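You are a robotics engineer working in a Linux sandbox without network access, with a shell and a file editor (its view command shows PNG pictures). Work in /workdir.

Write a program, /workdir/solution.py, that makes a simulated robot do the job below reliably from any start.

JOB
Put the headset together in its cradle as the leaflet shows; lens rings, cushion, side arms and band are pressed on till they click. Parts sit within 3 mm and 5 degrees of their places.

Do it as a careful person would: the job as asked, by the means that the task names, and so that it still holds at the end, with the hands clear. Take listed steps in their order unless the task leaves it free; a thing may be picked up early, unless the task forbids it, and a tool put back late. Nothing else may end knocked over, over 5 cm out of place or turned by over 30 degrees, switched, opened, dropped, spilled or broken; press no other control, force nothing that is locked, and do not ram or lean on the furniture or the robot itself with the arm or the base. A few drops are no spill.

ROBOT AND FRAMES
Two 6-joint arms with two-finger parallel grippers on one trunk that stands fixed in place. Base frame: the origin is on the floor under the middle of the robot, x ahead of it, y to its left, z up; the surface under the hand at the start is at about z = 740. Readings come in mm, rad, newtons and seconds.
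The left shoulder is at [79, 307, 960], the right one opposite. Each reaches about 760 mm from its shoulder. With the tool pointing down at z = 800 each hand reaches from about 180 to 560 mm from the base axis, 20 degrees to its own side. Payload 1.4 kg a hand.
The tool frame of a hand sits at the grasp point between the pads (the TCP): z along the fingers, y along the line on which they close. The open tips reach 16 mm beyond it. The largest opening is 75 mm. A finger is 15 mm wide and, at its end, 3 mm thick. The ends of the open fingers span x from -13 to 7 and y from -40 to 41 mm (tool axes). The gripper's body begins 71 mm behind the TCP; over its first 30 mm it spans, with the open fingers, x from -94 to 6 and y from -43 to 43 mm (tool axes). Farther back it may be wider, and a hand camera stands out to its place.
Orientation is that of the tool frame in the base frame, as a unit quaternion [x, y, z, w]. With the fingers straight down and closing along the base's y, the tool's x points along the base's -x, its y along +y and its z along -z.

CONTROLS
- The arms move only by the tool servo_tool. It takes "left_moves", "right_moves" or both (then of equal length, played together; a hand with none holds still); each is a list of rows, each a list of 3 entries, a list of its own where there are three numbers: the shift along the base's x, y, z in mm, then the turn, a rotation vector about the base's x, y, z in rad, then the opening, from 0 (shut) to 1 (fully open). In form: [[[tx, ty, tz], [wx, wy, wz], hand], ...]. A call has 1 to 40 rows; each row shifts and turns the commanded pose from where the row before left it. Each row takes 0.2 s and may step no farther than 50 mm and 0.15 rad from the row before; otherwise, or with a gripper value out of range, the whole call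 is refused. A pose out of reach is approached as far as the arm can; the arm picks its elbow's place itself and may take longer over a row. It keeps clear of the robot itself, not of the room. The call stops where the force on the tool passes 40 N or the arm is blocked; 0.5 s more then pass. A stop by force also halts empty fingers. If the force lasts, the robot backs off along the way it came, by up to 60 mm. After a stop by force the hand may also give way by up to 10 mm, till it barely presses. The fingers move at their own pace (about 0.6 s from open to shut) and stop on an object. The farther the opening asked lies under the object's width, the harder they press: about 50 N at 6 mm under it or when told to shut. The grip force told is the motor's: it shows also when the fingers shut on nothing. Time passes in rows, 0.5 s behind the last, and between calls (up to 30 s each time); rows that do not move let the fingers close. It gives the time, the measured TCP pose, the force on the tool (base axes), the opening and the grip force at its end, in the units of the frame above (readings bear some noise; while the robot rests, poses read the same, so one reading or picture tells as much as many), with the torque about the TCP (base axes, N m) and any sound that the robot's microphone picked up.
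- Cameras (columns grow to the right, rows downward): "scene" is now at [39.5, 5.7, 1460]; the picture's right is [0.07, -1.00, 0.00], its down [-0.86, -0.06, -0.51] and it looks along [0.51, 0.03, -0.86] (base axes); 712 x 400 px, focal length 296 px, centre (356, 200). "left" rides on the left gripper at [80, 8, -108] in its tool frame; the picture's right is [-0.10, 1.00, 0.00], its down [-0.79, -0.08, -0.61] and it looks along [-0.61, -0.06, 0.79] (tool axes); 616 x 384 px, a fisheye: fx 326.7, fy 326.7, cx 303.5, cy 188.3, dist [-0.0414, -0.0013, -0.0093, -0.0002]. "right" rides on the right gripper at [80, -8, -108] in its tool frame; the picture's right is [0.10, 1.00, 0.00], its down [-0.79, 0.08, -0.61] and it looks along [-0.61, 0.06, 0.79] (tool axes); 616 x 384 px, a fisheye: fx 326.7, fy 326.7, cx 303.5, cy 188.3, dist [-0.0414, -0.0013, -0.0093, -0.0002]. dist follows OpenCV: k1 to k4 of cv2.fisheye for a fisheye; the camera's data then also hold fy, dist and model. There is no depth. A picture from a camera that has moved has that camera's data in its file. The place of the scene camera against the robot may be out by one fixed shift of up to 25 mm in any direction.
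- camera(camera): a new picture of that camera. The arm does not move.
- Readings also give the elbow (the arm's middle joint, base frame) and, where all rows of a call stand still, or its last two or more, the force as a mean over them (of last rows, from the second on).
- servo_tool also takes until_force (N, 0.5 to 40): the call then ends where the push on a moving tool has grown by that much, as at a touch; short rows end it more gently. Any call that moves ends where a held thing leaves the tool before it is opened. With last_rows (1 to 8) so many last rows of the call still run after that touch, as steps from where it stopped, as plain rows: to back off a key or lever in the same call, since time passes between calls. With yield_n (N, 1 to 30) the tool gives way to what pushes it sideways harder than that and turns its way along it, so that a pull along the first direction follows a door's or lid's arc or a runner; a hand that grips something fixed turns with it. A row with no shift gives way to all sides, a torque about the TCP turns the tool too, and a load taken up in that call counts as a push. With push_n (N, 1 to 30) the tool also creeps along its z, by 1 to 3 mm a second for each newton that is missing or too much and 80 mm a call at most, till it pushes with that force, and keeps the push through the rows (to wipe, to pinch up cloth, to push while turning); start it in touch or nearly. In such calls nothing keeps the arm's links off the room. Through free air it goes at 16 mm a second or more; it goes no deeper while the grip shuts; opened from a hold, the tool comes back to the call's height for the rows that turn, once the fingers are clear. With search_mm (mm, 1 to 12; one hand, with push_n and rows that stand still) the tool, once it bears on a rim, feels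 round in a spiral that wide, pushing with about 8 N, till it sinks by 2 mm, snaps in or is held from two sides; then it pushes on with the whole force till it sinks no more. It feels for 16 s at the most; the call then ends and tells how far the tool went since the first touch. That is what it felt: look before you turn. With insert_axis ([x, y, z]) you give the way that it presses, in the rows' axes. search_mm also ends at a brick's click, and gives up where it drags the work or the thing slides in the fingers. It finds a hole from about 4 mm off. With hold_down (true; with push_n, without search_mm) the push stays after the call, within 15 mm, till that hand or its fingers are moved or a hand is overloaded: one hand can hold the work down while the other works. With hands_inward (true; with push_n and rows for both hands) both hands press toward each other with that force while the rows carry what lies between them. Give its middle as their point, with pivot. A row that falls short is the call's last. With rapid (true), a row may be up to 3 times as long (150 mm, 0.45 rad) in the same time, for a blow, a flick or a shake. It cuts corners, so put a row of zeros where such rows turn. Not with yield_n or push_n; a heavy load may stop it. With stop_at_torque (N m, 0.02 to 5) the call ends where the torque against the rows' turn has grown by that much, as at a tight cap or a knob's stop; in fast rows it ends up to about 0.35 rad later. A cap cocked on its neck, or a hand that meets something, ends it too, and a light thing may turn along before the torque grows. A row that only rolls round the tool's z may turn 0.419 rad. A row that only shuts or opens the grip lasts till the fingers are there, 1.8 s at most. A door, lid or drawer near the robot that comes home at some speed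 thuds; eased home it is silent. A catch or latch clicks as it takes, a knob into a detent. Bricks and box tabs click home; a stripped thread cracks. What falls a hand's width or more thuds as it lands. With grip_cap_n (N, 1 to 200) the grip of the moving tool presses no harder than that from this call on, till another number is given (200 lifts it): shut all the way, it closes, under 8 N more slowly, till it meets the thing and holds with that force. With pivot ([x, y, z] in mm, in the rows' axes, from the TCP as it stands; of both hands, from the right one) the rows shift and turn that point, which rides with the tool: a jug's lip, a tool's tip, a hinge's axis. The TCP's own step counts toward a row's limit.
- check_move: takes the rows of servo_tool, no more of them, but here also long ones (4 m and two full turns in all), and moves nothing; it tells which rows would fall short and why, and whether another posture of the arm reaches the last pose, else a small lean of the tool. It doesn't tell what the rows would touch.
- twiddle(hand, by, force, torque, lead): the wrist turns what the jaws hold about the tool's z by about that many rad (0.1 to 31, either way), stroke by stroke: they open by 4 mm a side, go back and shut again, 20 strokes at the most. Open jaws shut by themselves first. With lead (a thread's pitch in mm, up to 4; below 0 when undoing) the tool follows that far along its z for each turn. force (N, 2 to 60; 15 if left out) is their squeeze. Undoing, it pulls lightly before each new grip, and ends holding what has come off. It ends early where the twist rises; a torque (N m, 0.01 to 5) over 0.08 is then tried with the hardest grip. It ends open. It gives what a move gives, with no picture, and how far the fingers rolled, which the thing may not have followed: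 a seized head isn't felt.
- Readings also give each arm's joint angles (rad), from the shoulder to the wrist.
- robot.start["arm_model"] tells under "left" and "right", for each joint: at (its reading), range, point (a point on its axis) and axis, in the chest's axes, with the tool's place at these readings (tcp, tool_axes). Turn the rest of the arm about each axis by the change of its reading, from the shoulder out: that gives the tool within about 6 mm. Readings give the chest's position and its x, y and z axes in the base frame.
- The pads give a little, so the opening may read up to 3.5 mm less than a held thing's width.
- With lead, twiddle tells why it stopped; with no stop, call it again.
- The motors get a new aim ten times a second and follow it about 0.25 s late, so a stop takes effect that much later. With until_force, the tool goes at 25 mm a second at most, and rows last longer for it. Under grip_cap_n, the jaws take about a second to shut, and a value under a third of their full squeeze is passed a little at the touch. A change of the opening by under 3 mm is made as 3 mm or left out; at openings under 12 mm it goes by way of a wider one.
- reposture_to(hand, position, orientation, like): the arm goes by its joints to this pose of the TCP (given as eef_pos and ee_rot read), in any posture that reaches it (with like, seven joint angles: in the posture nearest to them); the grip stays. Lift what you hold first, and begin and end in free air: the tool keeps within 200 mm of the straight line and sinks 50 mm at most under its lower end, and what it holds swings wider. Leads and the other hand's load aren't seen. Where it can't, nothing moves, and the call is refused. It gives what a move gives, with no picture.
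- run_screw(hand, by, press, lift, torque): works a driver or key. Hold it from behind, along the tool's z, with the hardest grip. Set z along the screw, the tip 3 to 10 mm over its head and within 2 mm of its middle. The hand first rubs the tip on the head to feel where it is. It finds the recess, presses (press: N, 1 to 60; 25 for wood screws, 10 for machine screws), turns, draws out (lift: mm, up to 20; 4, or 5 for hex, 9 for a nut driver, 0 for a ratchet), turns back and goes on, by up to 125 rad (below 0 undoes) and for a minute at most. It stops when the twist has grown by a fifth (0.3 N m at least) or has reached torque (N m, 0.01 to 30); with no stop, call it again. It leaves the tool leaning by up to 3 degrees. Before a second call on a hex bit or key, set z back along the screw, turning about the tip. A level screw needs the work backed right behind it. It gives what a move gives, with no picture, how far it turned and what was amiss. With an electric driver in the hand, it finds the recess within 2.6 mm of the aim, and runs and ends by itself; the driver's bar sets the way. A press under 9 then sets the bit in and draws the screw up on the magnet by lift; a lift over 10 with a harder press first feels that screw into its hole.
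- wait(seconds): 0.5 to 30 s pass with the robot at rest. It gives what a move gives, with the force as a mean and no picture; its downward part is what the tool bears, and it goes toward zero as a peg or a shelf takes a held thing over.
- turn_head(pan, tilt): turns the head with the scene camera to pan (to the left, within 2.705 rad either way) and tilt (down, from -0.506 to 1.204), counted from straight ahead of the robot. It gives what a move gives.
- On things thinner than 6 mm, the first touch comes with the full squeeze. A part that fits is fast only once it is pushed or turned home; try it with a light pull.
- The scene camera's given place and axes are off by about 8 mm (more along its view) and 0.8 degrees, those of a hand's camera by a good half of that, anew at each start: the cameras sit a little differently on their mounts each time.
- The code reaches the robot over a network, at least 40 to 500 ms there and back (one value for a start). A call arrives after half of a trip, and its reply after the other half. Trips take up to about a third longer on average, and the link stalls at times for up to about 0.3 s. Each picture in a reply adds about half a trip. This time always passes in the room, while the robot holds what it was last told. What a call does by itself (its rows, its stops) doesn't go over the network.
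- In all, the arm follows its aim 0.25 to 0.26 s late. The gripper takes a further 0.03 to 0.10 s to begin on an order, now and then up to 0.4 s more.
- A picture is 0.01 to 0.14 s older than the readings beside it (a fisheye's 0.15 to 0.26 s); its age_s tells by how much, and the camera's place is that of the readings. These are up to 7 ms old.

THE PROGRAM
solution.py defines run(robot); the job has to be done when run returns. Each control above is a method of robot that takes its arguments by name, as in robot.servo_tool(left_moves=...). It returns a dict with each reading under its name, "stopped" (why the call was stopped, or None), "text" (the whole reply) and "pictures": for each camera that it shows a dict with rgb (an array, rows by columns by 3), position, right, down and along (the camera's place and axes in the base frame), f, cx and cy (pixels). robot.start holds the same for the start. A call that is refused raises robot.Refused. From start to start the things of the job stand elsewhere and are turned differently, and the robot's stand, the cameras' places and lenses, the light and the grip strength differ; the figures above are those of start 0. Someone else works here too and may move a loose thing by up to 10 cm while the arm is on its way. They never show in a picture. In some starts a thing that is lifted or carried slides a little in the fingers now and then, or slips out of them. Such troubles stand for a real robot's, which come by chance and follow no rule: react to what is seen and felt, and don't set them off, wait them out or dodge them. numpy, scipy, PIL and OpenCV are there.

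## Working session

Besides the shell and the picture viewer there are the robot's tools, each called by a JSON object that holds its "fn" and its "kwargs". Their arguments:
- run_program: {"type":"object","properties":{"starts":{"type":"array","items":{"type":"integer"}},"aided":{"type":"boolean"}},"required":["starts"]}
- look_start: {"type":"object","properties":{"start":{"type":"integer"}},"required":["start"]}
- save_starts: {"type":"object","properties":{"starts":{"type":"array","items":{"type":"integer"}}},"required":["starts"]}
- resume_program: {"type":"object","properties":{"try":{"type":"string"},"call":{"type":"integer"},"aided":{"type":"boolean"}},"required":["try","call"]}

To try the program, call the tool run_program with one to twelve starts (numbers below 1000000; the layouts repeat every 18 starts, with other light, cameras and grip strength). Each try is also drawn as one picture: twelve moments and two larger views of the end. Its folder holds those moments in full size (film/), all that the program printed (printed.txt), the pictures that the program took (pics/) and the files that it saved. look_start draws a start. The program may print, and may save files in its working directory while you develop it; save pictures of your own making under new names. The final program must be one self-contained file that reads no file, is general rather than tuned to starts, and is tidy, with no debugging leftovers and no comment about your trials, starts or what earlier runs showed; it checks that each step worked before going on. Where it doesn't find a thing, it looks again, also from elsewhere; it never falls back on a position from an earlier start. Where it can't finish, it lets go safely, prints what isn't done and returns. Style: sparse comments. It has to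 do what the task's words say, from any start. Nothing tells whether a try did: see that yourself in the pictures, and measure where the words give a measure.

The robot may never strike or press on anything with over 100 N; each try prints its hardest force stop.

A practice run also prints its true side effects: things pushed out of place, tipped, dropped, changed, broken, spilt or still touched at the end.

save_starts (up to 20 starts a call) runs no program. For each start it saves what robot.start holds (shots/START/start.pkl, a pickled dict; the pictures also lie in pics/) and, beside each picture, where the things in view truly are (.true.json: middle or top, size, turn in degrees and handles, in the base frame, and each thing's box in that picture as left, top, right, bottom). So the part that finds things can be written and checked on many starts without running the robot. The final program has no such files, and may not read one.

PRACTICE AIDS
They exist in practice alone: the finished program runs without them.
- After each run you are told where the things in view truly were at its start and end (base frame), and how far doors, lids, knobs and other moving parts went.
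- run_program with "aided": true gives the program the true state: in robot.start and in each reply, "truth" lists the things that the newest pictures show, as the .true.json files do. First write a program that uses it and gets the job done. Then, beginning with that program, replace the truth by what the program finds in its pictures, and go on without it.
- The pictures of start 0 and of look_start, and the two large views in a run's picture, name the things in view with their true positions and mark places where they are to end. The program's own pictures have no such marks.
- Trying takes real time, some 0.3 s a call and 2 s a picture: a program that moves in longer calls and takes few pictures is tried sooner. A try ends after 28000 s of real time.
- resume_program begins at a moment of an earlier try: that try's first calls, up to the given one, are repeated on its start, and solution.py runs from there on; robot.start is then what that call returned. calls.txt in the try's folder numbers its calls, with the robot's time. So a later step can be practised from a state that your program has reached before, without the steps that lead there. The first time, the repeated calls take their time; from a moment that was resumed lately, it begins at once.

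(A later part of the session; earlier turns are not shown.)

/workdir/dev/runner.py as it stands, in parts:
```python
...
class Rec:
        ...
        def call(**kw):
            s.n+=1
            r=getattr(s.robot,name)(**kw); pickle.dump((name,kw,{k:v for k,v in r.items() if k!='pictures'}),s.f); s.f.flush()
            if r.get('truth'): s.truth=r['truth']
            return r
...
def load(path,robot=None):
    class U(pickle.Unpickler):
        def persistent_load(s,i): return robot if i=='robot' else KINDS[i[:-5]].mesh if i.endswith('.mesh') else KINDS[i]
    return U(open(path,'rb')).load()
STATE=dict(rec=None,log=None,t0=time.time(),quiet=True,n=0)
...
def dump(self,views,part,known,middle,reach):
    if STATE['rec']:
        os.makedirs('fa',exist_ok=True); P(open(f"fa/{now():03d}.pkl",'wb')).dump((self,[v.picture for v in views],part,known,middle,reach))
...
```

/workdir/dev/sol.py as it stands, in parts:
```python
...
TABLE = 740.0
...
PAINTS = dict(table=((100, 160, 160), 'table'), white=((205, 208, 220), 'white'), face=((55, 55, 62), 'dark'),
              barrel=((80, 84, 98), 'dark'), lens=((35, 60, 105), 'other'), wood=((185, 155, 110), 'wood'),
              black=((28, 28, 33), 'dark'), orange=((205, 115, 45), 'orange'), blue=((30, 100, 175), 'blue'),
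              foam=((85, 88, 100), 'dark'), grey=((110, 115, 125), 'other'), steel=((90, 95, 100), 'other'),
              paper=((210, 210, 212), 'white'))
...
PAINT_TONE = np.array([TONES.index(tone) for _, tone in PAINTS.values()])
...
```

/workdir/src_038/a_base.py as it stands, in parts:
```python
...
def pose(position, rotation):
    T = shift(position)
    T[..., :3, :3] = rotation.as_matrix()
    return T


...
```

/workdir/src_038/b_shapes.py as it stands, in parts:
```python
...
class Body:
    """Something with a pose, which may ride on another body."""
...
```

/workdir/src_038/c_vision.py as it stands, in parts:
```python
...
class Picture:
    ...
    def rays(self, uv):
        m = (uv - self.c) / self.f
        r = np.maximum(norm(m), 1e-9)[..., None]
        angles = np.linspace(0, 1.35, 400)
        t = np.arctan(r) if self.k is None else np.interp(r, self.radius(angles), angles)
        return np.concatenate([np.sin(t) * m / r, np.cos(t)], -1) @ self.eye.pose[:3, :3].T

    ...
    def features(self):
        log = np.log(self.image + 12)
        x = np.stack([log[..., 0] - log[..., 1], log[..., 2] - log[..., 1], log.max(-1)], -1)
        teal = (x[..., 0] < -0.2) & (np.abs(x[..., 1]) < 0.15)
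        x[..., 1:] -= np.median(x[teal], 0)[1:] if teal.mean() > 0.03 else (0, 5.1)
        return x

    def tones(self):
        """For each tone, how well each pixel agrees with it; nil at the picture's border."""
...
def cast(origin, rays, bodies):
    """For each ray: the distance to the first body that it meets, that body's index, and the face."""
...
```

```bash
cd /workdir && python3 dev/sm.py 040; W=170 ./nv 040_start114 0 'zzzz' | grep -n -i -E "cushion" | head -50; cat dev/raw.py; sed -n 100,190p runs/039_start114/calls.txt | cut -c1-70
```

```text
108: |24 leR14 s |51 leR12 s |80 spL3 |114 cuL16~ |131 cuL3 <159 the cushion did not click > s |190 siR24 s |222 siR61 s |252 baR90k s END287
114: |24 leR13 s F0.94 [412 52 747] [-0. 0. 1.] False |69 leL13 s |98 spL2 |133 cuL1 s |165 siL25 s |204 siR61 a s |249 baR26 s END286
19:[4] find cushion 0.83 0.91 479 [414.4 386.7 738.9]
20:[4] find cushion 0.83 0.90 482 [413.4 385.6 740.8]
21:[4] find cushion 0.73 0.76 475 [414.5 386.2 739.1]
22:[4] find cushion 0.73 0.63 457 [420.9 385.8 736.6]
23:[4] find cushion 0.66 0.14 428 [193 627.4 740.6]
24:[4] find cushion 0.66 0.16 418 [202.2 622.1 729.3]
195:[133] find cushion 0.53 0.86 503 [411.4 389.4 740.7]
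196:[133] find cushion 0.53 0.86 504 [411.3 389.3 740.8]
197:[133] refound cushion [-0.8 4.7 0.5]
199:[133] cushion left 2.81 1 0 direct
# raw.py RUN scale cols call_idx[:x0,y0,x1,y1] ... : raw pictures out of the study dumps
import sys,glob; sys.path.insert(0,'/workdir/dev')
from runner import *
run=glob.glob(f'/workdir/runs/{sys.argv[1]}*')[0]; sc=float(sys.argv[2]); cols=int(sys.argv[3]); ims=[]
for n in sys.argv[4:]:
    n,*crop=n.split(':'); c,i=map(int,n.split('_'))
    im=load(f'{run}/st/{c:03d}.pkl')[2][0][i].data['rgb'][::-1,::-1,::-1]
    if crop: x0,y0,x1,y1=map(int,crop[0].split(',')); im=im[y0:y1,x0:x1]
    im=cv2.resize(np.ascontiguousarray(im),None,fx=sc,fy=sc,interpolation=cv2.INTER_CUBIC); cv2.putText(im,n,(5,20),0,0.7,(0,255,255),2); ims.append(im)
H=max(i.shape[0] for i in ims); W=max(i.shape[1] for i in ims)
S=np.zeros((H*((len(ims)+cols-1)//cols),W*cols,3),np.uint8)
for i,im in enumerate(ims): S[i//cols*H:i//cols*H+im.shape[0],i%cols*W:i%cols*W+im.shape[1]]=im
cv2.imwrite('/workdir/pics/s.png',S)
100 247.0 s servo_tool
101 248.3 s servo_tool
102 250.5 s servo_tool
103 255.9 s servo_tool
104 267.9 s servo_tool
105 268.2 s camera
106 268.7 s camera
107 270.9 s servo_tool
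108 271.3 s camera
109 271.9 s camera
110 273.9 s servo_tool
111 276.0 s servo_tool
112 279.8 s servo_tool
113 280.2 s camera
114 280.7 s camera
115 285.9 s servo_tool
116 290.5 s servo_tool
117 290.9 s camera
118 291.4 s camera
119 297.9 s servo_tool
120 299.2 s servo_tool
121 301.3 s servo_tool
122 301.6 s camera
123 302.2 s camera
124 311.5 s servo_tool
125 315.7 s servo_tool
126 316.1 s camera
127 318.8 s servo_tool
128 319.2 s camera
129 322.2 s servo_tool
130 322.5 s camera
131 327.3 s servo_tool
132 327.7 s camera
133 334.4 s servo_tool
134 334.8 s camera
135 343.7 s servo_tool
136 344.0 s camera
137 349.5 s servo_tool
138 357.0 s servo_tool
139 357.4 s camera
140 365.7 s servo_tool
141 371.8 s servo_tool
142 372.1 s camera
143 384.8 s servo_tool
144 386.2 s turn_head
145 386.6 s camera
146 388.5 s turn_head
147 388.9 s camera
148 391.0 s turn_head
149 391.4 s camera
150 398.4 s servo_tool
151 398.8 s camera
152 405.9 s servo_tool
153 410.0 s servo_tool
154 410.4 s camera
155 414.9 s servo_tool
156 418.8 s servo_tool
157 419.2 s camera
158 423.4 s servo_tool
159 427.4 s servo_tool
160 427.7 s camera
161 431.9 s servo_tool
162 435.4 s servo_tool
163 435.8 s camera
164 439.6 s servo_tool
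165 444.6 s servo_tool
166 445.0 s camera
167 459.7 s servo_tool
168 460.1 s camera
169 464.9 s servo_tool
170 465.3 s camera
171 471.5 s servo_tool
172 471.9 s camera
173 482.3 s servo_tool
174 483.4 s servo_tool
175 483.8 s camera
176 487.5 s servo_tool
177 487.9 s camera
178 491.7 s servo_tool
179 492.1 s camera
180 496.6 s servo_tool
181 496.9 s camera
182 505.7 s servo_tool
183 506.1 s camera
184 511.7 s servo_tool
185 512.1 s camera
186 520.9 s servo_tool
187 521.3 s camera
188 534.7 s servo_tool
189 536.4 s turn_head
190 536.7 s camera
```

```bash
cd /workdir && cat > dev/pp.py <<'E'
# pp.py RUN scale cols call...: the program's own pictures
import sys,glob,cv2,numpy as np
run=glob.glob(f'/workdir/runs/{sys.argv[1]}*')[0]; sc=float(sys.argv[2]); cols=int(sys.argv[3]); ims=[]
for n in sys.argv[4:]:
    f=sorted(glob.glob(f'{run}/pics/{int(n):03d}_*.png'))
    if not f: print('no',n); continue
    im=cv2.imread(f[0])
    if 'scene' not in f[0]: im=im[::-1,::-1]
    im=cv2.resize(np.ascontiguousarray(im),(int(616*sc),int(384*sc)),interpolation=cv2.INTER_AREA); cv2.putText(im,f[0].split('/')[-1][:-4],(5,20),0,0.6,(0,255,255),2); ims.append(im)
H,W=ims[0].shape[:2]
S=np.zeros((H*((len(ims)+cols-1)//cols),W*cols,3),np.uint8)
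for i,im in enumerate(ims): S[i//cols*H:i//cols*H+H,i%cols*W:i%cols*W+W]=im
cv2.imwrite('/workdir/pics/s.png',S)
E
ls runs/039_start114/pics | grep png | tr '\n' ' '; python3 dev/pp.py 039_start114 0.7 4 126 128 130 132 134 136 139 142 168 170 172 175
```

```text
000_left.png 000_right.png 000_scene.png 005_scene.png 008_left.png 010_left.png 013_left.png 016_left.png 020_right.png 023_right.png 026_right.png 029_right.png 034_right.png 038_right.png 049_right.png 050_left.png 052_right.png 053_left.png 060_right.png 061_left.png 069_left.png 071_left.png 075_left.png 077_left.png 081_left.png 095_left.png 096_right.png 098_left.png 099_right.png 107_left.png 108_right.png 119_left.png 122_left.png 134_left.png 135_right.png 137_left.png 138_right.png 142_left.png 143_right.png 147_left.png 148_right.png 153_left.png 154_right.png 157_left.png 160_left.png 162_left.png 164_left.png 166_left.png 169_left.png 172_right.png 176_left.png 180_scene.png 182_scene.png 184_scene.png 186_right.png 189_left.png 193_right.png 196_left.png 199_right.png 203_left.png 205_left.png 208_left.png 210_left.png 213_left.png 215_left.png 218_left.png 220_left.png 222_left.png 224_left.png 227_left.png 230_scene.png 232_scene.png 234_scene.png 236_right.png 239_left.png 242_right.png 246_left.png 249_right.png 252_left.png 255_left.png 257_left.png 259_left.png 262_left.png 272_left.png 273_right.png 277_left.png 278_right.png 282_left.png 283_right.png 290_left.png 292_left.png 296_right.png 305_right.png 306_left.png 308_right.png 309_left.png 317_right.png 318_left.png 321_right.png 322_left.png 328_left.png 332_left.png 340_left.png 341_right.png 343_left.png 344_right.png 352_left.png 353_right.png 356_left.png 357_right.png 363_right.png 366_right.png 378_right.png 379_left.png 383_right.png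 384_left.png 390_right.png 391_left.png 395_right.png 396_left.png 402_right.png no 126
no 128
no 130
no 132
no 136
no 139
no 168
no 170
no 175
```

View /workdir/pics/s.png

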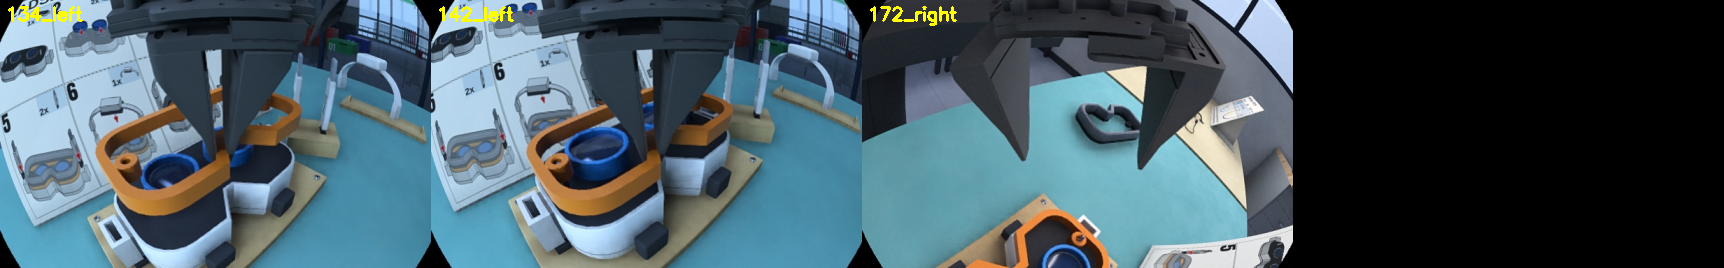

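```bash
cd /workdir && python3 dev/pp.py 039_start114 0.7 4 157 160 162 164 166 169 176 205 208 210 213 215 218 220 222 262
```

```text
(no output)
```

View /workdir/pics/s.png

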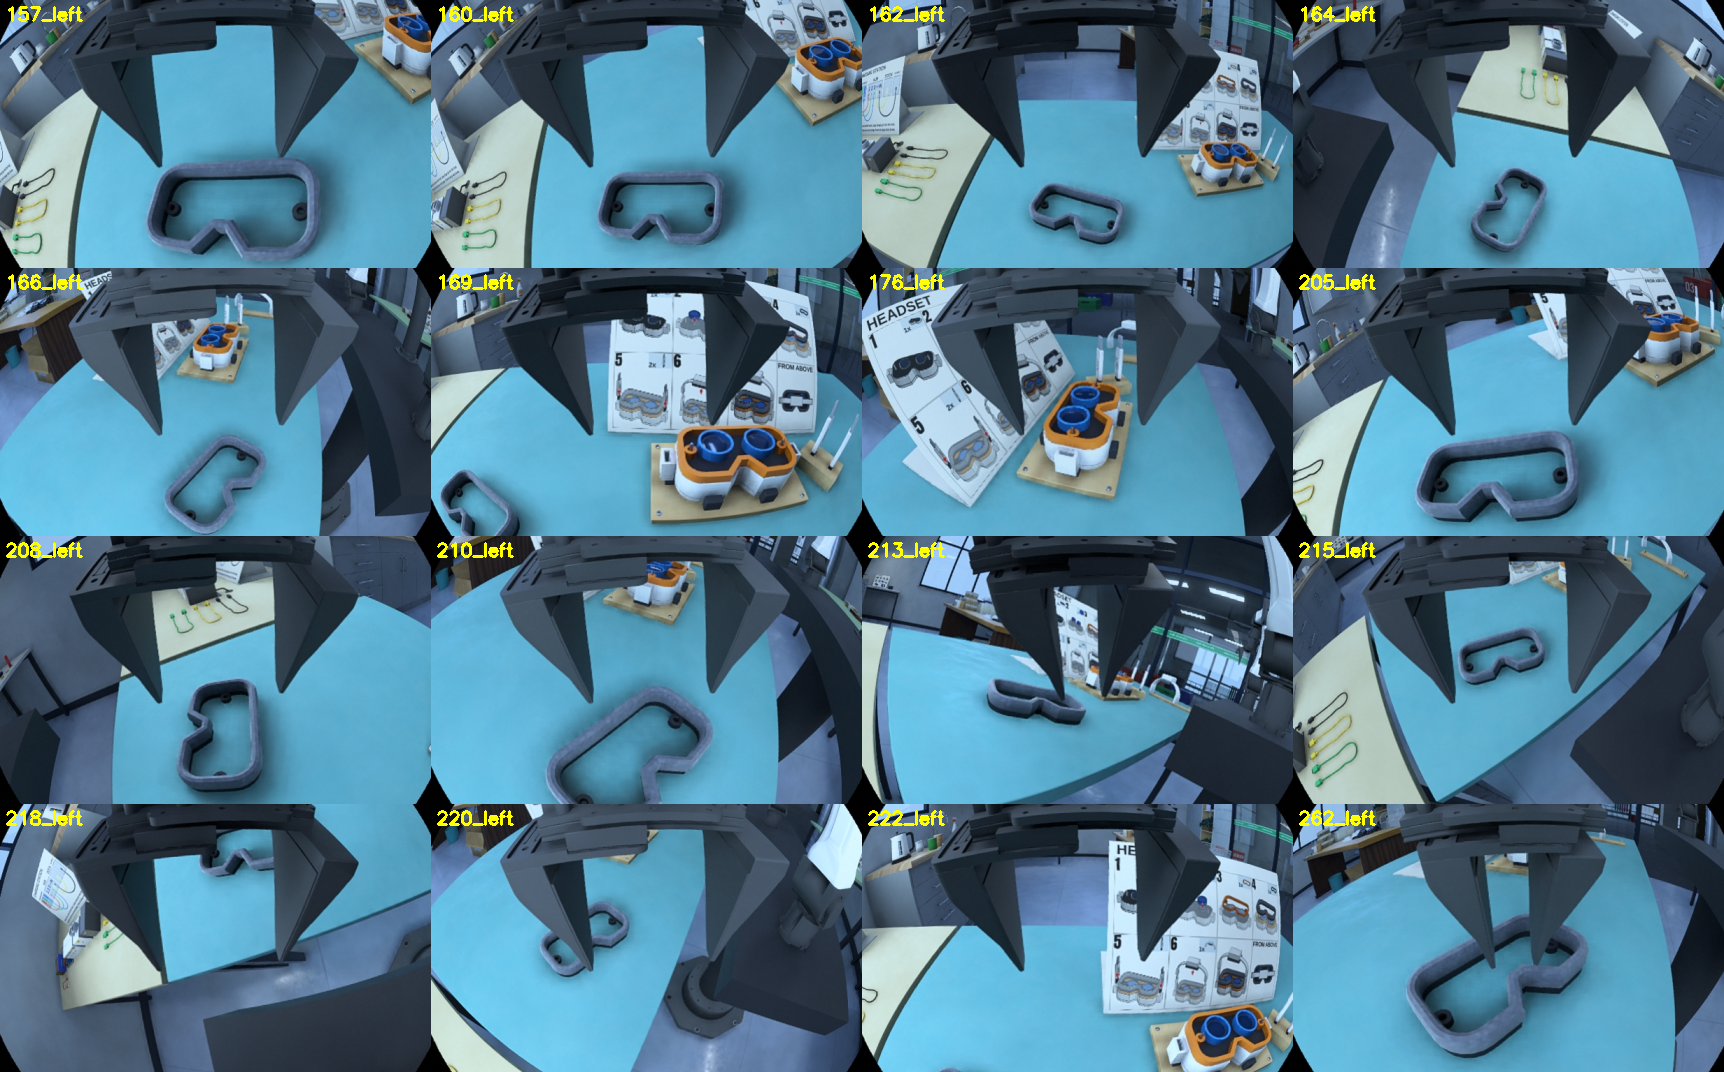

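```bash
cd /workdir && cat dev/runner.py; grep -n "tones\b\|tones()\|features\|TONE_" src/*.py; ls runs | grep -c start; ls runs/040_start114/st | wc -l
```

```text
import os,sys,pickle,time,traceback,io,shutil
os.environ.setdefault('OMP_NUM_THREADS','1')
import numpy as np,cv2
import sol
from sol import *
np.set_printoptions(precision=1,suppress=True,linewidth=220,legacy='1.25')
class Rec:
    def __init__(s,robot,n0=0): s.robot=robot; s.start=robot.start; s.Refused=robot.Refused; s.log=[]; s.n=n0; s.truth=None; s.f=open('calls.pkl','wb'); pickle.dump(robot.start,s.f)
    def __getattr__(s,name):
        def call(**kw):
            s.n+=1
            r=getattr(s.robot,name)(**kw); pickle.dump((name,kw,{k:v for k,v in r.items() if k!='pictures'}),s.f); s.f.flush()
            if r.get('truth'): s.truth=r['truth']
            return r
        return call
KINDS={k:v for k,v in vars(sol).items() if isinstance(v,Kind)}
_init=Picture.__init__
def _pinit(s,data,eye): _init(s,data,eye); s.data=data
Picture.__init__=_pinit
Picture.__getstate__=lambda s:(s.data,s.eye,s.hand)
def _set(s,st): _pinit(s,*st[:2]); s.hand=st[2] if len(st)>2 else []
Picture.__setstate__=_set
class P(pickle.Pickler):
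    def persistent_id(s,o):
        if isinstance(o,Rec): return 'robot'
        if isinstance(o,(Kind,Mesh)):
            for k,v in KINDS.items():
                if o is v: return k
                if o is v.mesh: return k+'.mesh'
def load(path,robot=None):
    class U(pickle.Unpickler):
        def persistent_load(s,i): return robot if i=='robot' else KINDS[i[:-5]].mesh if i.endswith('.mesh') else KINDS[i]
    return U(open(path,'rb')).load()
STATE=dict(rec=None,log=None,t0=time.time(),quiet=True,n=0)
def now(): return STATE['rec'].n if STATE['rec'] else STATE['n']
def note(*a):
    line=f"[{now()}] "+' '.join(f'{x:.2f}' if isinstance(x,float) else str(x) for x in a)
    print(line,file=STATE['log'],flush=True)
def overlay(p,outlines,s=2):
    im=cv2.resize((255*(np.clip(p.image,0,255)/255.)**0.8).astype(np.uint8),None,fx=s,fy=s,interpolation=cv2.INTER_CUBIC)
    for o in outlines:
        if o.picture is p and len(o.points):
            uv=p.project(apply(o.body.pose,o.points)); off,w=o.measure(uv,2)
            for u,ok in zip(uv,(np.abs(off)<1)&(w>0.25)): cv2.circle(im,tuple(((u+.5)*s-.5).round().astype(int)),1,(0,255,0) if ok else (255,0,0),-1)
    return im if p.k is None else im[::-1,::-1]
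def seen(self,pictures,outlines):
    os.makedirs('ov',exist_ok=True)
    for i,p in enumerate(pictures): cv2.imwrite(f"ov/{now():03d}_{i}.jpg",np.ascontiguousarray(overlay(p,outlines)[...,::-1]),[1,85])
def checkpoint(self,tag):
    os.makedirs('ck',exist_ok=True); P(open(f"ck/{now():03d}.pkl",'wb')).dump(self); note('== checkpoint',tag,f"{time.time()-STATE['t0']:.0f}s real, {time.process_time():.0f}s cpu")
def dumped(name):
    inner=getattr(Bench,name)
    def outer(self,*a,**k):
        if STATE['rec']:
            os.makedirs('st',exist_ok=True); P(open(f"st/{now():03d}.pkl",'wb')).dump((self,name,a,k))
        return inner(self,*a,**k)
    setattr(Bench,name,outer)
dumped('study')
Bench.fallen=None; Bench.ever_fallen=set(); sol.note=note; Bench.seen=seen; Job.checkpoint=checkpoint
def main(robot,resume=None,then=None):
    rec=STATE['rec']=Rec(robot,int(resume[-7:-4]) if resume else 0); STATE['log']=open('notes.txt','w'); shutil.copy(sol.__file__,'sol_used.py')
    try:
        if resume: then(load(resume,rec))
        else: sol.run(rec)
    except Exception:
        note(traceback.format_exc()); print(traceback.format_exc()[-400:])
    note('end',f"{time.time()-STATE['t0']:.0f}s real, {time.process_time():.0f}s cpu")
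def drops(seed,times=1,kinds=None,rows=(6,22)):
    """practice only: lets each part go once while it is carried"""
    rng=np.random.default_rng(seed); send=Arm.send; take=Job.take; count=defaultdict(int); st=dict(left=None)
    def take2(self,plan):
        st['left']=None; take(self,plan)
        if count[plan.part]<times and (kinds is None or plan.part.kind in kinds):
            count[plan.part]+=1; st['left']=int(rng.integers(*rows))
    def send2(self,commands,**options):
        if self.held and st['left'] is not None:
            if len(commands)<=st['left']: st['left']-=len(commands)
            else:
                n=st['left']; st['left']=None; held=self.held; self.held=None
                T=links(np.vstack([self.command,commands[:n+2]]))[-1]
                rows=[[e[:3].tolist(),e[3:].tolist(),0 if i<n else min(1,(self.width+16)/75)] for i,e in enumerate(gap(T[:-1],T[1:]))]
                self.read(self.robot.servo_tool(**{self.name+'_moves':rows})); self.command=commands[:n+2][-1]
                send(self,np.tile(self.command,(2,1))) if False else None
                self.robot.wait(seconds=1); self.grip(0); self.held=held
                note('DROP',held.kind.name,held.pose[:3,3],self.width)
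                if self.width<0.45*self.held_width: raise Trouble(f'the {held.kind.name} was let go')
                return send(self,commands[n+2:],**options) if len(commands)>n+2 else True
        return send(self,commands,**options)
    Job.take=take2; Arm.send=send2
def onward():
    """practice only: goes on with the next step when one has failed"""
    def work(self):
        for kind,seats in STEPS:
            lost=0
            for _ in range(3*len(seats)+3):
                if self.free(seats) and lost<2:
                    self.checkpoint('next'); n=now()
                    if not self.attempt(self.fit_next,kind,self.free(seats)):
                        lost+=not any(a.held for a in self.arms) and now()-n>25; self.recover()
            if self.free(seats) and kind in (SPACER,SIDE_ARM): note('GAVE UP',kind.name); break
    Job.work=work
def dump(self,views,part,known,middle,reach):
    if STATE['rec']:
        os.makedirs('fa',exist_ok=True); P(open(f"fa/{now():03d}.pkl",'wb')).dump((self,[v.picture for v in views],part,known,middle,reach))
Bench.dump=dump
src/c_vision.py:7:TONE_MEAN = np.array([(-0.44, 0, -0.1), (-0.06, -0.01, 0.15), (-0.09, 0.06, -0.95), (0.11, -0.29, -0.05),
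src/c_vision.py:9:TONE_SD = np.array([(0.08, 0.04, 0.25), (0.06, 0.04, 0.22), (0.06, 0.045, 0.4), (0.055, 0.05, 0.3),
src/c_vision.py:58:    def features(self):
src/c_vision.py:65:    def tones(self):
src/c_vision.py:68:            z = (self.features()[None] - TONE_MEAN[:, None, None]) / TONE_SD[:, None, None]
src/c_vision.py:292:    """Points on a body and round it, as seen from a place, with their tones and weights."""
src/c_vision.py:313:    """Matches the tones of a thing lying near any of these spots on the table; gives (merit, pose), best first."""
src/c_vision.py:314:    maps = picture.tones().copy()
src/c_vision.py:360:        maps = picture.tones()[:, ::2, ::2]
src/c_vision.py:375:    def gain(self, points, tones, slack):
src/c_vision.py:377:        return self.gains[tones, v, u] * (norm(points - self.origin) < self.depth[v, u] + slack)
src/c_vision.py:383:    corners, tones = mesh.V[mesh.F] - mesh.middle, PAINT_TONE[mesh.paint]
src/c_vision.py:385:    area[tones == TONES.index('other')] = 0
src/c_vision.py:396:        gains = [v.gain(P, tones[faces], 3 + mm) * np.maximum((unit(v.origin - P) * N).sum(-1), 0) for v in views]
172
55
```

```bash
cd /workdir && cat > dev/colstat.py <<'E'
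import sys,glob,pickle; sys.path.insert(0,'/workdir/dev')
from runner import *
STATE['log']=open('/dev/null','w')
runs=sorted(sum([glob.glob(f'/workdir/runs/{p}_start*') for p in ('028','029','034','038','040')],[]))
part=int(sys.argv[1]); out=[]
names=list(PAINTS)
for run in runs[part::2]:
    fs=sorted(glob.glob(run+'/st/*.pkl'))
    for f in fs[2::3]:
        try: job,name,a,k=load(f)
        except Exception as e: print(f,e); continue
        for p,arm in zip(a[0],a[1]):
            uv=np.stack(np.meshgrid(*[np.arange(0,n,2) for n in p.size]),-1); rays=p.rays(uv)
            scene=job.scene(); origin=p.eye.pose[:3,3]
            depth,owner,face=(x.reshape(rays.shape[:2]) for x in cast(origin,rays.reshape(-1,3),scene))
            lab=np.full(owner.shape,-1)
            g=origin[:2]+rays[...,:2]*(TABLE-origin[2])/np.minimum(rays[...,2:],-0.05)
            lab[(g[...,0]>300)&(g[...,0]<700)&(np.abs(g[...,1]-50)<500)&(rays[...,2]<-0.1)&(rays@p.eye.pose[:3,2]>0.55)]=0
            for i,b in enumerate(scene):
                m=owner==i
                lab[m]=b.mesh.paint[face[m]] if b.kind else (20 if b is arm.tool else -1)
            log=np.log(p.image+12)[::2,::2]; x=np.stack([log[...,0]-log[...,1],log[...,2]-log[...,1],log.max(-1)],-1)
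            y=p.features()[::2,::2]; maps=p.tones()[:,::2,::2]
            rec=dict(run=run[14:],f=f,arm=arm.name)
            for l in list(range(len(names)))+[20]:
                m=cv2.erode((lab==l).astype(np.uint8),np.ones((3,3)))>0
                if m.sum()>25:
                    t=2 if l==20 else PAINT_TONE[l]
                    rec['finger' if l==20 else names[l]]=(np.median(x[m],0),np.median(y[m],0),maps[t][m].mean() if t<6 else 0,m.sum())
            out.append(rec)
pickle.dump(out,open(f'/tmp/col{part}.pkl','wb'))
E
(OMP_NUM_THREADS=1 python3 dev/colstat.py 0 & OMP_NUM_THREADS=1 python3 dev/colstat.py 1; wait) 2>&1 | tail -5
cat > /tmp/c2.py <<'E'
import pickle,numpy as np
from collections import defaultdict
np.set_printoptions(precision=2,suppress=True,linewidth=200)
R=pickle.load(open('/tmp/col0.pkl','rb'))+pickle.load(open('/tmp/col1.pkl','rb'))
print(len(R))
for n in ('table','finger','white','face','foam','black','wood','orange','blue','paper'):
    A=[r[n] for r in R if n in r]
    raw=np.array([a[0] for a in A]); y=np.array([a[1] for a in A]); m=np.array([a[2] for a in A])
    print(n,len(A),'raw',raw.mean(0),raw.std(0),'norm',y.mean(0),y.std(0),'agree pct',np.percentile(m,[1,5,25,50]))
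G=defaultdict(list)
for r in R: G[r['run'],r['arm']].append(r)
rows=[]
for k,v in G.items():
    f=lambda n,i:np.median([r[n][i] for r in v if n in r],0) if any(n in r for r in v) else np.nan*np.ones(3 if i<2 else ())
    rows.append((f('foam',2),k,f('table',0),f('finger',0),f('foam',1),f('table',2)))
for r in sorted(rows,key=lambda r:np.nan_to_num(r[0],nan=9))[:14]: print('%.2f'%r[0],*r[1:5],'%.2f'%r[5])
E
python3 /tmp/c2.py
```

```text
1323
table 1277 raw [-0.45  0.07  5.18] [0.04 0.03 0.11] norm [-0.45  0.    0.07] [0.04 0.01 0.22] agree pct [0.02 0.73 0.95 0.97]
finger 1323 raw [-0.12  0.07  4.16] [0.06 0.04 0.2 ] norm [-0.12  0.   -0.93] [0.06 0.02 0.29] agree pct [0.19 0.34 0.71 0.82]
white 1285 raw [-0.07  0.06  5.22] [0.04 0.04 0.2 ] norm [-0.07 -0.    0.13] [0.04 0.03 0.32] agree pct [0.06 0.18 0.75 0.85]
face 1091 raw [-0.06  0.12  4.03] [0.05 0.05 0.29] norm [-0.06  0.06 -1.09] [0.05 0.03 0.31] agree pct [0.18 0.42 0.75 0.9 ]
foam 1112 raw [-0.11  0.15  4.49] [0.04 0.04 0.26] norm [-0.11  0.08 -0.59] [0.04 0.02 0.36] agree pct [0.1  0.23 0.85 0.91]
black 611 raw [-0.13  0.13  3.76] [0.09 0.05 0.33] norm [-0.13  0.06 -1.31] [0.09 0.04 0.46] agree pct [0.07 0.2  0.43 0.62]
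wood 1215 raw [ 0.11 -0.23  5.07] [0.04 0.04 0.2 ] norm [ 0.11 -0.3  -0.04] [0.04 0.02 0.25] agree pct [0.12 0.55 0.84 0.89]
orange 999 raw [ 0.46 -0.6   4.88] [0.11 0.18 0.4 ] norm [ 0.46 -0.67 -0.21] [0.11 0.17 0.46] agree pct [0.05 0.28 0.67 0.83]
blue 819 raw [-0.75  0.52  4.72] [0.2  0.07 0.47] norm [-0.75  0.45 -0.42] [0.2  0.06 0.48] agree pct [0.11 0.23 0.61 0.88]
paper 1265 raw [-0.03  0.01  5.39] [0.03 0.03 0.2 ] norm [-0.03 -0.06  0.31] [0.03 0.01 0.35] agree pct [0.05 0.11 0.76 0.81]
0.11 ('040_start114', 'left') [-0.58  0.16  5.24] [-0.22  0.16  4.14] [-0.22  0.11 -0.37] 0.06
0.72 ('029_start76', 'right') [-0.52  0.12  5.2 ] [-0.22  0.13  4.08] [-0.19  0.09 -0.61] 0.96
0.73 ('034_start81', 'right') [-0.51  0.07  5.28] [-0.16  0.07  4.08] [-0.17  0.08 -0.66] 0.95
0.77 ('029_start76', 'left') [-0.53  0.11  5.19] [-0.17  0.11  4.23] [-0.17  0.08 -0.48] 0.97
0.82 ('034_start89', 'left') [-0.52  0.12  5.43] [-0.18  0.13  4.38] [-0.17  0.09 -0.63] 0.97
0.82 ('038_start94', 'left') [-0.51  0.08  5.19] [-0.15  0.08  4.45] [-0.14  0.08 -0.42] 0.97
0.83 ('038_start96', 'right') [-0.34  0.01  5.11] [-0.03  0.01  3.91] [-0.02  0.08 -0.8 ] 0.89
0.85 ('029_start74', 'left') [-0.5   0.08  5.14] [-0.15  0.08  4.27] [-0.14  0.08 -0.55] 0.97
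0.85 ('028_start62', 'right') [-0.48  0.06  5.23] [-0.17  0.07  3.99] [-0.15  0.09 -0.8 ] 0.97
0.85 ('034_start85', 'right') [-0.51  0.07  5.15] [-0.14  0.08  4.39] [-0.16  0.08 -0.56] 0.95
0.85 ('038_start101', 'right') [-0.48  0.1   5.2 ] [-0.13  0.1   4.02] [-0.13  0.08 -0.68] 0.96
0.86 ('038_start93', 'left') [-0.39  0.01  5.09] [-0.03  0.    4.21] [-0.02  0.07 -0.56] 0.97
0.86 ('029_start70', 'left') [-0.51  0.12  5.1 ] [-0.16  0.13  4.24] [-0.16  0.09 -0.57] 0.98
0.86 ('029_start78', 'left') [-0.49  0.11  5.02] [-0.12  0.11  4.32] [-0.13  0.08 -0.38] 0.97
```

{"fn": "save_starts", "kwargs": {"starts": [5000,5001,5002,5003,5004,5005,5006,5007,5008,5009,5010,5011,5012,5013,5014,5015,5016,5017,5018,5019]}}

```text
shots/5000: start.pkl, pics/000_scene.true.json, pics/000_right.true.json, pics/000_left.true.json
shots/5001: start.pkl, pics/000_scene.true.json, pics/000_right.true.json, pics/000_left.true.json
shots/5002: start.pkl, pics/000_scene.true.json, pics/000_right.true.json, pics/000_left.true.json
shots/5003: start.pkl, pics/000_scene.true.json, pics/000_right.true.json, pics/000_left.true.json
shots/5004: start.pkl, pics/000_scene.true.json, pics/000_right.true.json, pics/000_left.true.json
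shots/5005: start.pkl, pics/000_scene.true.json, pics/000_right.true.json, pics/000_left.true.json
shots/5006: start.pkl, pics/000_scene.true.json, pics/000_right.true.json, pics/000_left.true.json
shots/5007: start.pkl, pics/000_scene.true.json, pics/000_right.true.json, pics/000_left.true.json
shots/5008: start.pkl, pics/000_scene.true.json, pics/000_right.true.json, pics/000_left.true.json
shots/5009: start.pkl, pics/000_scene.true.json, pics/000_right.true.json, pics/000_left.true.json
shots/5010: start.pkl, pics/000_scene.true.json, pics/000_right.true.json, pics/000_left.true.json
shots/5011: start.pkl, pics/000_scene.true.json, pics/000_right.true.json, pics/000_left.true.json
shots/5012: start.pkl, pics/000_scene.true.json, pics/000_right.true.json, pics/000_left.true.json
shots/5013: start.pkl, pics/000_scene.true.json, pics/000_right.true.json, pics/000_left.true.json
shots/5014: start.pkl, pics/000_scene.true.json, pics/000_right.true.json, pics/000_left.true.json
shots/5015: start.pkl, pics/000_scene.true.json, pics/000_right.true.json, pics/000_left.true.json
shots/5016: start.pkl, pics/000_scene.true.json, pics/000_right.true.json, pics/000_left.true.json
shots/5017: start.pkl, pics/000_scene.true.json, pics/000_right.true.json, pics/000_left.true.json
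shots/5018: start.pkl, pics/000_scene.true.json, pics/000_right.true.json, pics/000_left.true.json
shots/5019: start.pkl, pics/000_scene.true.json, pics/000_right.true.json, pics/000_left.true.json
```

```bash
cd /workdir; ls shots | wc -l; ls shots/5000 shots/5000/pics; ls dev
```

```text
56
shots/5000:
pics
start.pkl

shots/5000/pics:
000_left.json
000_left.png
000_left.true.json
000_right.json
000_right.png
000_right.true.json
000_scene.json
000_scene.png
000_scene.true.json
__pycache__
an1.py
an2.py
an3.py
ba.py
ba0.py
ba2.py
blocked.py
calls.py
colstat.py
crop.py
dropsheet.py
ed.py
exp1.py
exp2.py
exp3.py
exp4.py
exp5.py
fa.py
fake.py
final.py
fing.py
fing2.py
fing3.py
flex.pkl
flex.py
flexfit.py
fst.pkl
fst2.pkl
fuzz.py
job0.pkl
job1.pkl
job10.pkl
job11.pkl
job12.pkl
job13.pkl
job14.pkl
job15.pkl
job16.pkl
job17.pkl
job2.pkl
job3.pkl
job4.pkl
job5.pkl
job6.pkl
job7.pkl
job8.pkl
job9.pkl
jt.py
kerr.py
kin.py
lag.py
mdl.py
mkfinal.py
mkres.py
near.py
ov.py
plot.py
pp.py
raw.py
rect.py
rest2.py
restudy.py
runner.py
sag.pkl
sagdata.py
sagfit.py
sheet.py
sm.py
sol.py
st.pkl
st2.pkl
stiff.py
t1.py
t2.py
t3.py
t4.py
t5.py
t6.py
t7.py
tband.py
tlook.py
tones.pkl
tones.py
tplan.py
treach.py
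tscan.py
tseek.py
tsurvey.py
tv.py
unused.py
vis.py
worlds.pkl
wrapper.py
wrapper_drop.py
x1.py
xlib.py
```

{"fn": "save_starts", "kwargs": {"starts": [5020,5021,5022,5023,5024,5025,5026,5027,5028,5029,5030,5031,5032,5033,5034,5035,5036,5037,5038,5039]}}

```text
shots/5020: start.pkl, pics/000_scene.true.json, pics/000_right.true.json, pics/000_left.true.json
shots/5021: start.pkl, pics/000_scene.true.json, pics/000_right.true.json, pics/000_left.true.json
shots/5022: start.pkl, pics/000_scene.true.json, pics/000_right.true.json, pics/000_left.true.json
shots/5023: start.pkl, pics/000_scene.true.json, pics/000_right.true.json, pics/000_left.true.json
shots/5024: start.pkl, pics/000_scene.true.json, pics/000_right.true.json, pics/000_left.true.json
shots/5025: start.pkl, pics/000_scene.true.json, pics/000_right.true.json, pics/000_left.true.json
shots/5026: start.pkl, pics/000_scene.true.json, pics/000_right.true.json, pics/000_left.true.json
shots/5027: start.pkl, pics/000_scene.true.json, pics/000_right.true.json, pics/000_left.true.json
shots/5028: start.pkl, pics/000_scene.true.json, pics/000_right.true.json, pics/000_left.true.json
shots/5029: start.pkl, pics/000_scene.true.json, pics/000_right.true.json, pics/000_left.true.json
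shots/5030: start.pkl, pics/000_scene.true.json, pics/000_right.true.json, pics/000_left.true.json
shots/5031: start.pkl, pics/000_scene.true.json, pics/000_right.true.json, pics/000_left.true.json
shots/5032: start.pkl, pics/000_scene.true.json, pics/000_right.true.json, pics/000_left.true.json
shots/5033: start.pkl, pics/000_scene.true.json, pics/000_right.true.json, pics/000_left.true.json
shots/5034: start.pkl, pics/000_scene.true.json, pics/000_right.true.json, pics/000_left.true.json
shots/5035: start.pkl, pics/000_scene.true.json, pics/000_right.true.json, pics/000_left.true.json
shots/5036: start.pkl, pics/000_scene.true.json, pics/000_right.true.json, pics/000_left.true.json
shots/5037: start.pkl, pics/000_scene.true.json, pics/000_right.true.json, pics/000_left.true.json
shots/5038: start.pkl, pics/000_scene.true.json, pics/000_right.true.json, pics/000_left.true.json
shots/5039: start.pkl, pics/000_scene.true.json, pics/000_right.true.json, pics/000_left.true.json
```

{"fn": "save_starts", "kwargs": {"starts": [5040,5041,5042,5043,5044,5045,5046,5047,5048,5049,5050,5051,5052,5053,5054,5055,5056,5057,5058,5059]}}

```text
shots/5040: start.pkl, pics/000_scene.true.json, pics/000_right.true.json, pics/000_left.true.json
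shots/5041: start.pkl, pics/000_scene.true.json, pics/000_right.true.json, pics/000_left.true.json
shots/5042: start.pkl, pics/000_scene.true.json, pics/000_right.true.json, pics/000_left.true.json
shots/5043: start.pkl, pics/000_scene.true.json, pics/000_right.true.json, pics/000_left.true.json
shots/5044: start.pkl, pics/000_scene.true.json, pics/000_right.true.json, pics/000_left.true.json
shots/5045: start.pkl, pics/000_scene.true.json, pics/000_right.true.json, pics/000_left.true.json
shots/5046: start.pkl, pics/000_scene.true.json, pics/000_right.true.json, pics/000_left.true.json
shots/5047: start.pkl, pics/000_scene.true.json, pics/000_right.true.json, pics/000_left.true.json
shots/5048: start.pkl, pics/000_scene.true.json, pics/000_right.true.json, pics/000_left.true.json
shots/5049: start.pkl, pics/000_scene.true.json, pics/000_right.true.json, pics/000_left.true.json
shots/5050: start.pkl, pics/000_scene.true.json, pics/000_right.true.json, pics/000_left.true.json
shots/5051: start.pkl, pics/000_scene.true.json, pics/000_right.true.json, pics/000_left.true.json
shots/5052: start.pkl, pics/000_scene.true.json, pics/000_right.true.json, pics/000_left.true.json
shots/5053: start.pkl, pics/000_scene.true.json, pics/000_right.true.json, pics/000_left.true.json
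shots/5054: start.pkl, pics/000_scene.true.json, pics/000_right.true.json, pics/000_left.true.json
shots/5055: start.pkl, pics/000_scene.true.json, pics/000_right.true.json, pics/000_left.true.json
shots/5056: start.pkl, pics/000_scene.true.json, pics/000_right.true.json, pics/000_left.true.json
shots/5057: start.pkl, pics/000_scene.true.json, pics/000_right.true.json, pics/000_left.true.json
shots/5058: start.pkl, pics/000_scene.true.json, pics/000_right.true.json, pics/000_left.true.json
shots/5059: start.pkl, pics/000_scene.true.json, pics/000_right.true.json, pics/000_left.true.json
```

```bash
cd /workdir; cat dev/tsurvey.py; cat dev/tscan.py; cat dev/tseek.py; sed -n 1,72p src/c_vision.py | sed -n '1,14p;56,72p'
```

```text
import sys; sys.path.insert(0,'/workdir/dev')
from fake import *
W=pickle.load(open('/workdir/dev/worlds.pkl','rb'))
STATE['log']=open('/dev/null','w'); Bench.seen=lambda *a:None; Bench.calibrate=lambda *a:None; Bench.park=lambda *a:None; Bench.hand_pictures=lambda s:[]
for n in map(int,sys.argv[1:]):
    JOB.clear(); job=Job(Fake(n))
    for a in job.arms: a.tool.pose=a.forward(a.park)
    job.survey(); line=f'{n} unseen {[k.name for k in job.unseen]}'
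    for b in job.things:
        if b.parent is None and b.kind not in (CRADLE,LEAFLET):
            line+=' %.0f'%min([norm(T[:2,3]-b.pose[:2,3]) for name,T in W[n] if name==b.kind.name]+[999])
    print(line,flush=True)
    for a in job.arms: a.robot=None
    P(open(f'/workdir/dev/job{n}.pkl','wb')).dump((job.things,job.cradle,job.visor))
from tv import *
spots=[(x,y) for x in np.arange(280,900,64) for y in np.arange(-640,700,64)]
W=pickle.load(open('worlds.pkl','rb')); T0={}
for s in range(18):
    l=survey(s); p=Picture(l['pic'],Body(None,eye_of(l['pic']))); line=f'{s:2d}'
    for n,k in KN.items():
        t=time.time(); r=scan(p,k,np.eye(4),spots); T0[n]=T0.get(n,0)+time.time()-t; tr=[T for nn,T in W[s] if nn==k.name]
        ok=[any(norm(T[:2,3]-X[:2,3])<60 for X in tr) for m,T in r]
        good=[m for (m,T),o in zip(r,ok) if o]; bad=[m for (m,T),o in zip(r,ok) if not o]
        yaw=[((np.arctan2(T[1,0],T[0,0])-np.arctan2(tr[0][1,0],tr[0][0,0]))/DEG+180/k.turns)%(360/k.turns)-180/k.turns for (m,T),o in zip(r,ok) if o]
        line+=f" {k.name[:5]} {good[0] if good else 0:.2f}"+(f",{good[1] if len(good)>1 else 0:.2f}" if k==RING else f"({yaw[0] if yaw else 0:3.0f})")+f"/{bad[0] if bad else 0:.2f}"
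    print(line)
print({k:round(v/18,2) for k,v in T0.items()})
import sys,glob; sys.path.insert(0,'/workdir/dev')
from runner import *
from multiprocessing import Pool
def one(f):
    STATE['log']=open('/dev/null','w')
    try: job,pics,part,known,middle,reach=load(f)
    except Exception as e: return None
    if reach>100: return None
    views=[Residue(p,known) for p in pics]; out=[]
    for new in (0,1):
        lies=part.kind.lies
        if not new: part.kind.lies=[shift(0,0,500)]
        T,share=find_fallen(views,part.kind,known,middle,reach); part.kind.lies=lies
        out.append((share,apply(T,part.mesh.middle)))
    return f[14:],part.kind.name,out
if __name__=='__main__':
    fs=sorted(glob.glob('/workdir/runs/03[04]*/fa/*.pkl')+glob.glob('/workdir/runs/02[4-9]*/fa/*.pkl'))
    n=0;ok=np.zeros(2)
    for r in Pool(2).imap(one,fs):
        if r:
            n+=1; s=np.array([o[0] for o in r[2]]); ok+=s>0.55
            if abs(s[0]-s[1])>0.1: print(r[0],r[1],r[2],flush=True)
    print(n,ok)
from b_shapes import *
#CUT

# ---------------------------------------------------------------- vision

# Mean and deviation of each tone in log red/green, log blue/green and log brightness against the table.
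TONE_MEAN = np.array([(-0.44, 0, -0.1), (-0.06, -0.01, 0.15), (-0.09, 0.06, -0.95), (0.11, -0.29, -0.05),
                      (0.42, -0.58, -0.05), (-0.72, 0.37, -0.15)], np.float32)
TONE_SD = np.array([(0.08, 0.04, 0.25), (0.06, 0.04, 0.22), (0.06, 0.045, 0.4), (0.055, 0.05, 0.3),
                    (0.13, 0.17, 0.35), (0.2, 0.1, 0.35)], np.float32)


class Picture:
    def __init__(self, data, eye):
        return uv[..., 1], uv[..., 0]

    def features(self):
        log = np.log(self.image + 12)
        x = np.stack([log[..., 0] - log[..., 1], log[..., 2] - log[..., 1], log.max(-1)], -1)
        teal = (x[..., 0] < -0.2) & (np.abs(x[..., 1]) < 0.15)
        x[..., 1:] -= np.median(x[teal], 0)[1:] if teal.mean() > 0.03 else (0, 5.1)
        return x

    def tones(self):
        """For each tone, how well each pixel agrees with it; nil at the picture's border."""
        if self.tone_maps is None:
            z = (self.features()[None] - TONE_MEAN[:, None, None]) / TONE_SD[:, None, None]
            self.tone_maps = 1 / (1 + ((z * z).sum(-1) / 8) ** 3)
            self.tone_maps[:, [0, -1]] = self.tone_maps[:, :, [0, -1]] = 0
        return self.tone_maps
```

```bash
cd /workdir && cat > /tmp/c3.py <<'E'
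import pickle,numpy as np,glob,cv2
np.set_printoptions(precision=2,suppress=True,linewidth=200)
R=pickle.load(open('/tmp/col0.pkl','rb'))+pickle.load(open('/tmp/col1.pkl','rb'))
for n in ('table','finger','white','face','foam','black','wood','orange','blue','paper'):
    A=np.array([np.r_[r[n][0],r['table'][0]] for r in R if n in r and 'table' in r and r['table'][3]>2000])
    s=A[:,0]+A[:,1]; d=A[:,:3]-A[:,3:]
    print(n,len(A),'sum',np.percentile(s,[0,1,50,99,100]),'rel',np.median(d,0),1.48*np.median(np.abs(d-np.median(d,0)),0),d.std(0),'raw sd',1.48*np.median(np.abs(A[:,:3]-np.median(A[:,:3],0)),0))
def feats(im):
    log=np.log(cv2.GaussianBlur(im.astype(np.float32),(0,0),0.7)+12); return np.stack([log[...,0]-log[...,1],log[...,2]-log[...,1],log.max(-1)],-1)
out=[]
for f in sorted(glob.glob('shots/*/pics/000_*.png')+glob.glob('runs/0[23]*/pics/00[05]_scene.png')):
    x=feats(cv2.imread(f)[...,::-1]); m=(x[...,0]+x[...,1]<-0.22)&(x[...,0]<-0.2)&(x[...,2]>4.4)&(np.abs(x[...,1]-0.07)<0.25)
    if m.mean()>0.05: out.append((np.median(x[m],0),m.mean(),f))
for cam in ('scene','left','right'):
    A=np.array([o[0] for o in out if cam in o[2]]); print(cam,len(A),A.mean(0),A.std(0),A.min(0),A.max(0),np.percentile(A[:,0]+A[:,1],[0,100]))
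for i in range(3):
    o=sorted(out,key=lambda o:o[0][i])
    for x in o[:3]+o[-3:]: print(i,x[0],'%.2f'%x[1],x[2])
E
python3 /tmp/c3.py
```

```text
table 1225 sum [-0.48 -0.45 -0.39 -0.3  -0.25] rel [0. 0. 0.] [0. 0. 0.] [0. 0. 0.] raw sd [0.04 0.04 0.1 ]
finger 1225 sum [-0.3  -0.21 -0.04  0.05  0.06] rel [ 0.34  0.   -1.02] [0.05 0.01 0.26] [0.05 0.02 0.2 ] raw sd [0.06 0.04 0.21]
white 1187 sum [-0.33 -0.08 -0.    0.05  0.07] rel [ 0.39 -0.    0.05] [0.03 0.02 0.24] [0.03 0.02 0.21] raw sd [0.04 0.04 0.23]
face 1069 sum [-0.06 -0.02  0.06  0.17  0.22] rel [ 0.39  0.06 -1.07] [0.02 0.03 0.22] [0.03 0.03 0.25] raw sd [0.04 0.04 0.25]
foam 1014 sum [-0.2  -0.04  0.04  0.11  0.12] rel [ 0.35  0.08 -0.68] [0.03 0.01 0.22] [0.04 0.02 0.25] raw sd [0.04 0.04 0.22]
black 572 sum [-0.36 -0.29  0.01  0.17  0.34] rel [ 0.33  0.06 -1.44] [0.06 0.02 0.21] [0.09 0.03 0.32] raw sd [0.07 0.04 0.27]
wood 1185 sum [-0.24 -0.2  -0.12 -0.06 -0.01] rel [ 0.57 -0.3  -0.08] [0.02 0.01 0.12] [0.03 0.02 0.19] raw sd [0.03 0.04 0.14]
orange 961 sum [-0.44 -0.39 -0.15  0.2   0.31] rel [ 0.93 -0.68 -0.24] [0.05 0.13 0.35] [0.11 0.17 0.4 ] raw sd [0.05 0.13 0.35]
blue 815 sum [-0.54 -0.5  -0.29  0.24  0.33] rel [-0.37  0.46 -0.36] [0.16 0.03 0.54] [0.19 0.06 0.48] raw sd [0.18 0.06 0.52]
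paper 1170 sum [-0.09 -0.08 -0.02  0.02  0.03] rel [ 0.43 -0.06  0.22] [0.02 0.01 0.1 ] [0.02 0.01 0.22] raw sd [0.03 0.03 0.11]
scene 329 [-0.45  0.07  5.15] [0.03 0.03 0.09] [-0.54 -0.01  4.89] [-0.36  0.14  5.46] [-0.45 -0.33]
left 96 [-0.45  0.06  5.25] [0.03 0.03 0.1 ] [-0.53 -0.01  5.  ] [-0.36  0.13  5.5 ] [-0.45 -0.32]
right 96 [-0.45  0.07  5.19] [0.03 0.03 0.1 ] [-0.53  0.    4.98] [-0.37  0.13  5.41] [-0.46 -0.28]
0 [-0.54  0.11  5.1 ] 0.20 shots/5043/pics/000_scene.png
0 [-0.53  0.11  5.34] 0.42 shots/5034/pics/000_left.png
0 [-0.53  0.07  5.29] 0.48 shots/22/pics/000_right.png
0 [-0.36  0.01  5.28] 0.18 runs/028_start64/pics/005_scene.png
0 [-0.36  0.01  5.23] 0.45 shots/5007/pics/000_left.png
0 [-0.36  0.02  4.96] 0.22 shots/5052/pics/000_scene.png
1 [-0.4  -0.01  5.14] 0.27 runs/029_start69/pics/005_scene.png
1 [-0.41 -0.01  5.01] 0.36 shots/3/pics/000_left.png
1 [-0.4  -0.01  5.06] 0.17 runs/029_start69/pics/000_scene.png
1 [-0.52  0.13  5.2 ] 0.41 shots/30/pics/000_right.png
1 [-0.51  0.14  5.14] 0.18 runs/029_start72/pics/005_scene.png
1 [-0.51  0.14  5.12] 0.12 runs/029_start72/pics/000_scene.png
2 [-0.41  0.06  4.89] 0.11 shots/5046/pics/000_scene.png
2 [-0.44  0.06  4.95] 0.21 runs/034_start84/pics/005_scene.png
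2 [-0.44  0.06  4.95] 0.15 shots/5013/pics/000_scene.png
2 [-0.46  0.08  5.46] 0.10 shots/5007/pics/000_scene.png
2 [-0.51  0.12  5.49] 0.44 shots/5016/pics/000_left.png
2 [-0.46  0.1   5.5 ] 0.40 shots/9/pics/000_left.png
```

```bash
cd /workdir && cat > dev/collab.py <<'E'
# caches (picture, label map) pairs for tuning the tones
import sys,glob,pickle,json; sys.path.insert(0,'/workdir/dev')
from runner import *
STATE['log']=open('/dev/null','w')
runs=sorted(sum([glob.glob(f'/workdir/runs/{p}_start*') for p in ('028','029','034','038','040')],[]))
part=int(sys.argv[1]); out=[]
def label(p,job,tool):
    uv=np.stack(np.meshgrid(*[np.arange(0,n,2) for n in p.size]),-1); rays=p.rays(uv)
    scene=job.scene(); origin=p.eye.pose[:3,3]
    depth,owner,face=(x.reshape(rays.shape[:2]) for x in cast(origin,rays.reshape(-1,3),scene))
    lab=np.full(owner.shape,-1)
    g=origin[:2]+rays[...,:2]*(TABLE-origin[2])/np.minimum(rays[...,2:],-0.05)
    lab[(g[...,0]>300)&(g[...,0]<700)&(np.abs(g[...,1]-50)<500)&(rays[...,2]<-0.1)&(rays@p.eye.pose[:3,2]>0.55)]=0
    for i,b in enumerate(scene):
        m=owner==i
        lab[m]=b.mesh.paint[face[m]] if b.kind else (20 if b is tool else -1)
    return lab.astype(np.int8)
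for run in runs[part::2]:
    fs=sorted(glob.glob(run+'/st/*.pkl'))
    for f in fs[1::11]:
        job,name,a,k=load(f)
        p,arm=a[0][0],a[1][0]
        out.append((run[14:],arm.name,p.image[::2,::2].astype(np.float16),label(p,job,arm.tool)))
    job,name,a,k=load(fs[0])
    data=json.load(open(run+'/pics/005_scene.json')); data['rgb']=cv2.imread(run+'/pics/005_scene.png')[...,::-1]
    given=pose(data['position'],Rotation.from_matrix(np.c_[data['right'],data['down'],data['along']]))
    p=Picture(data,Body(None,job.head_error,Body(None,given)))
    out.append((run[14:],'scene',p.image[::2,::2].astype(np.float16),label(p,job,None)))
pickle.dump(out,open(f'/tmp/lab{part}.pkl','wb'))
E
cat runs/040_start114/pics/005_scene.json | head -c 600; time (OMP_NUM_THREADS=1 python3 dev/collab.py 0 & OMP_NUM_THREADS=1 python3 dev/collab.py 1; wait) 2>&1 | tail -5
```

```text
{"position": [42.9, -0.1, 1463.0], "right": [-0.0011, -1.0, 0.0], "down": [-0.841, 0.001, -0.541], "along": [0.541, -0.0006, -0.841], "f": 327.3, "cx": 356.0, "cy": 200.0, "age_s": 0.068}
real	0m8.247s
user	0m14.006s
sys	0m1.415s
```

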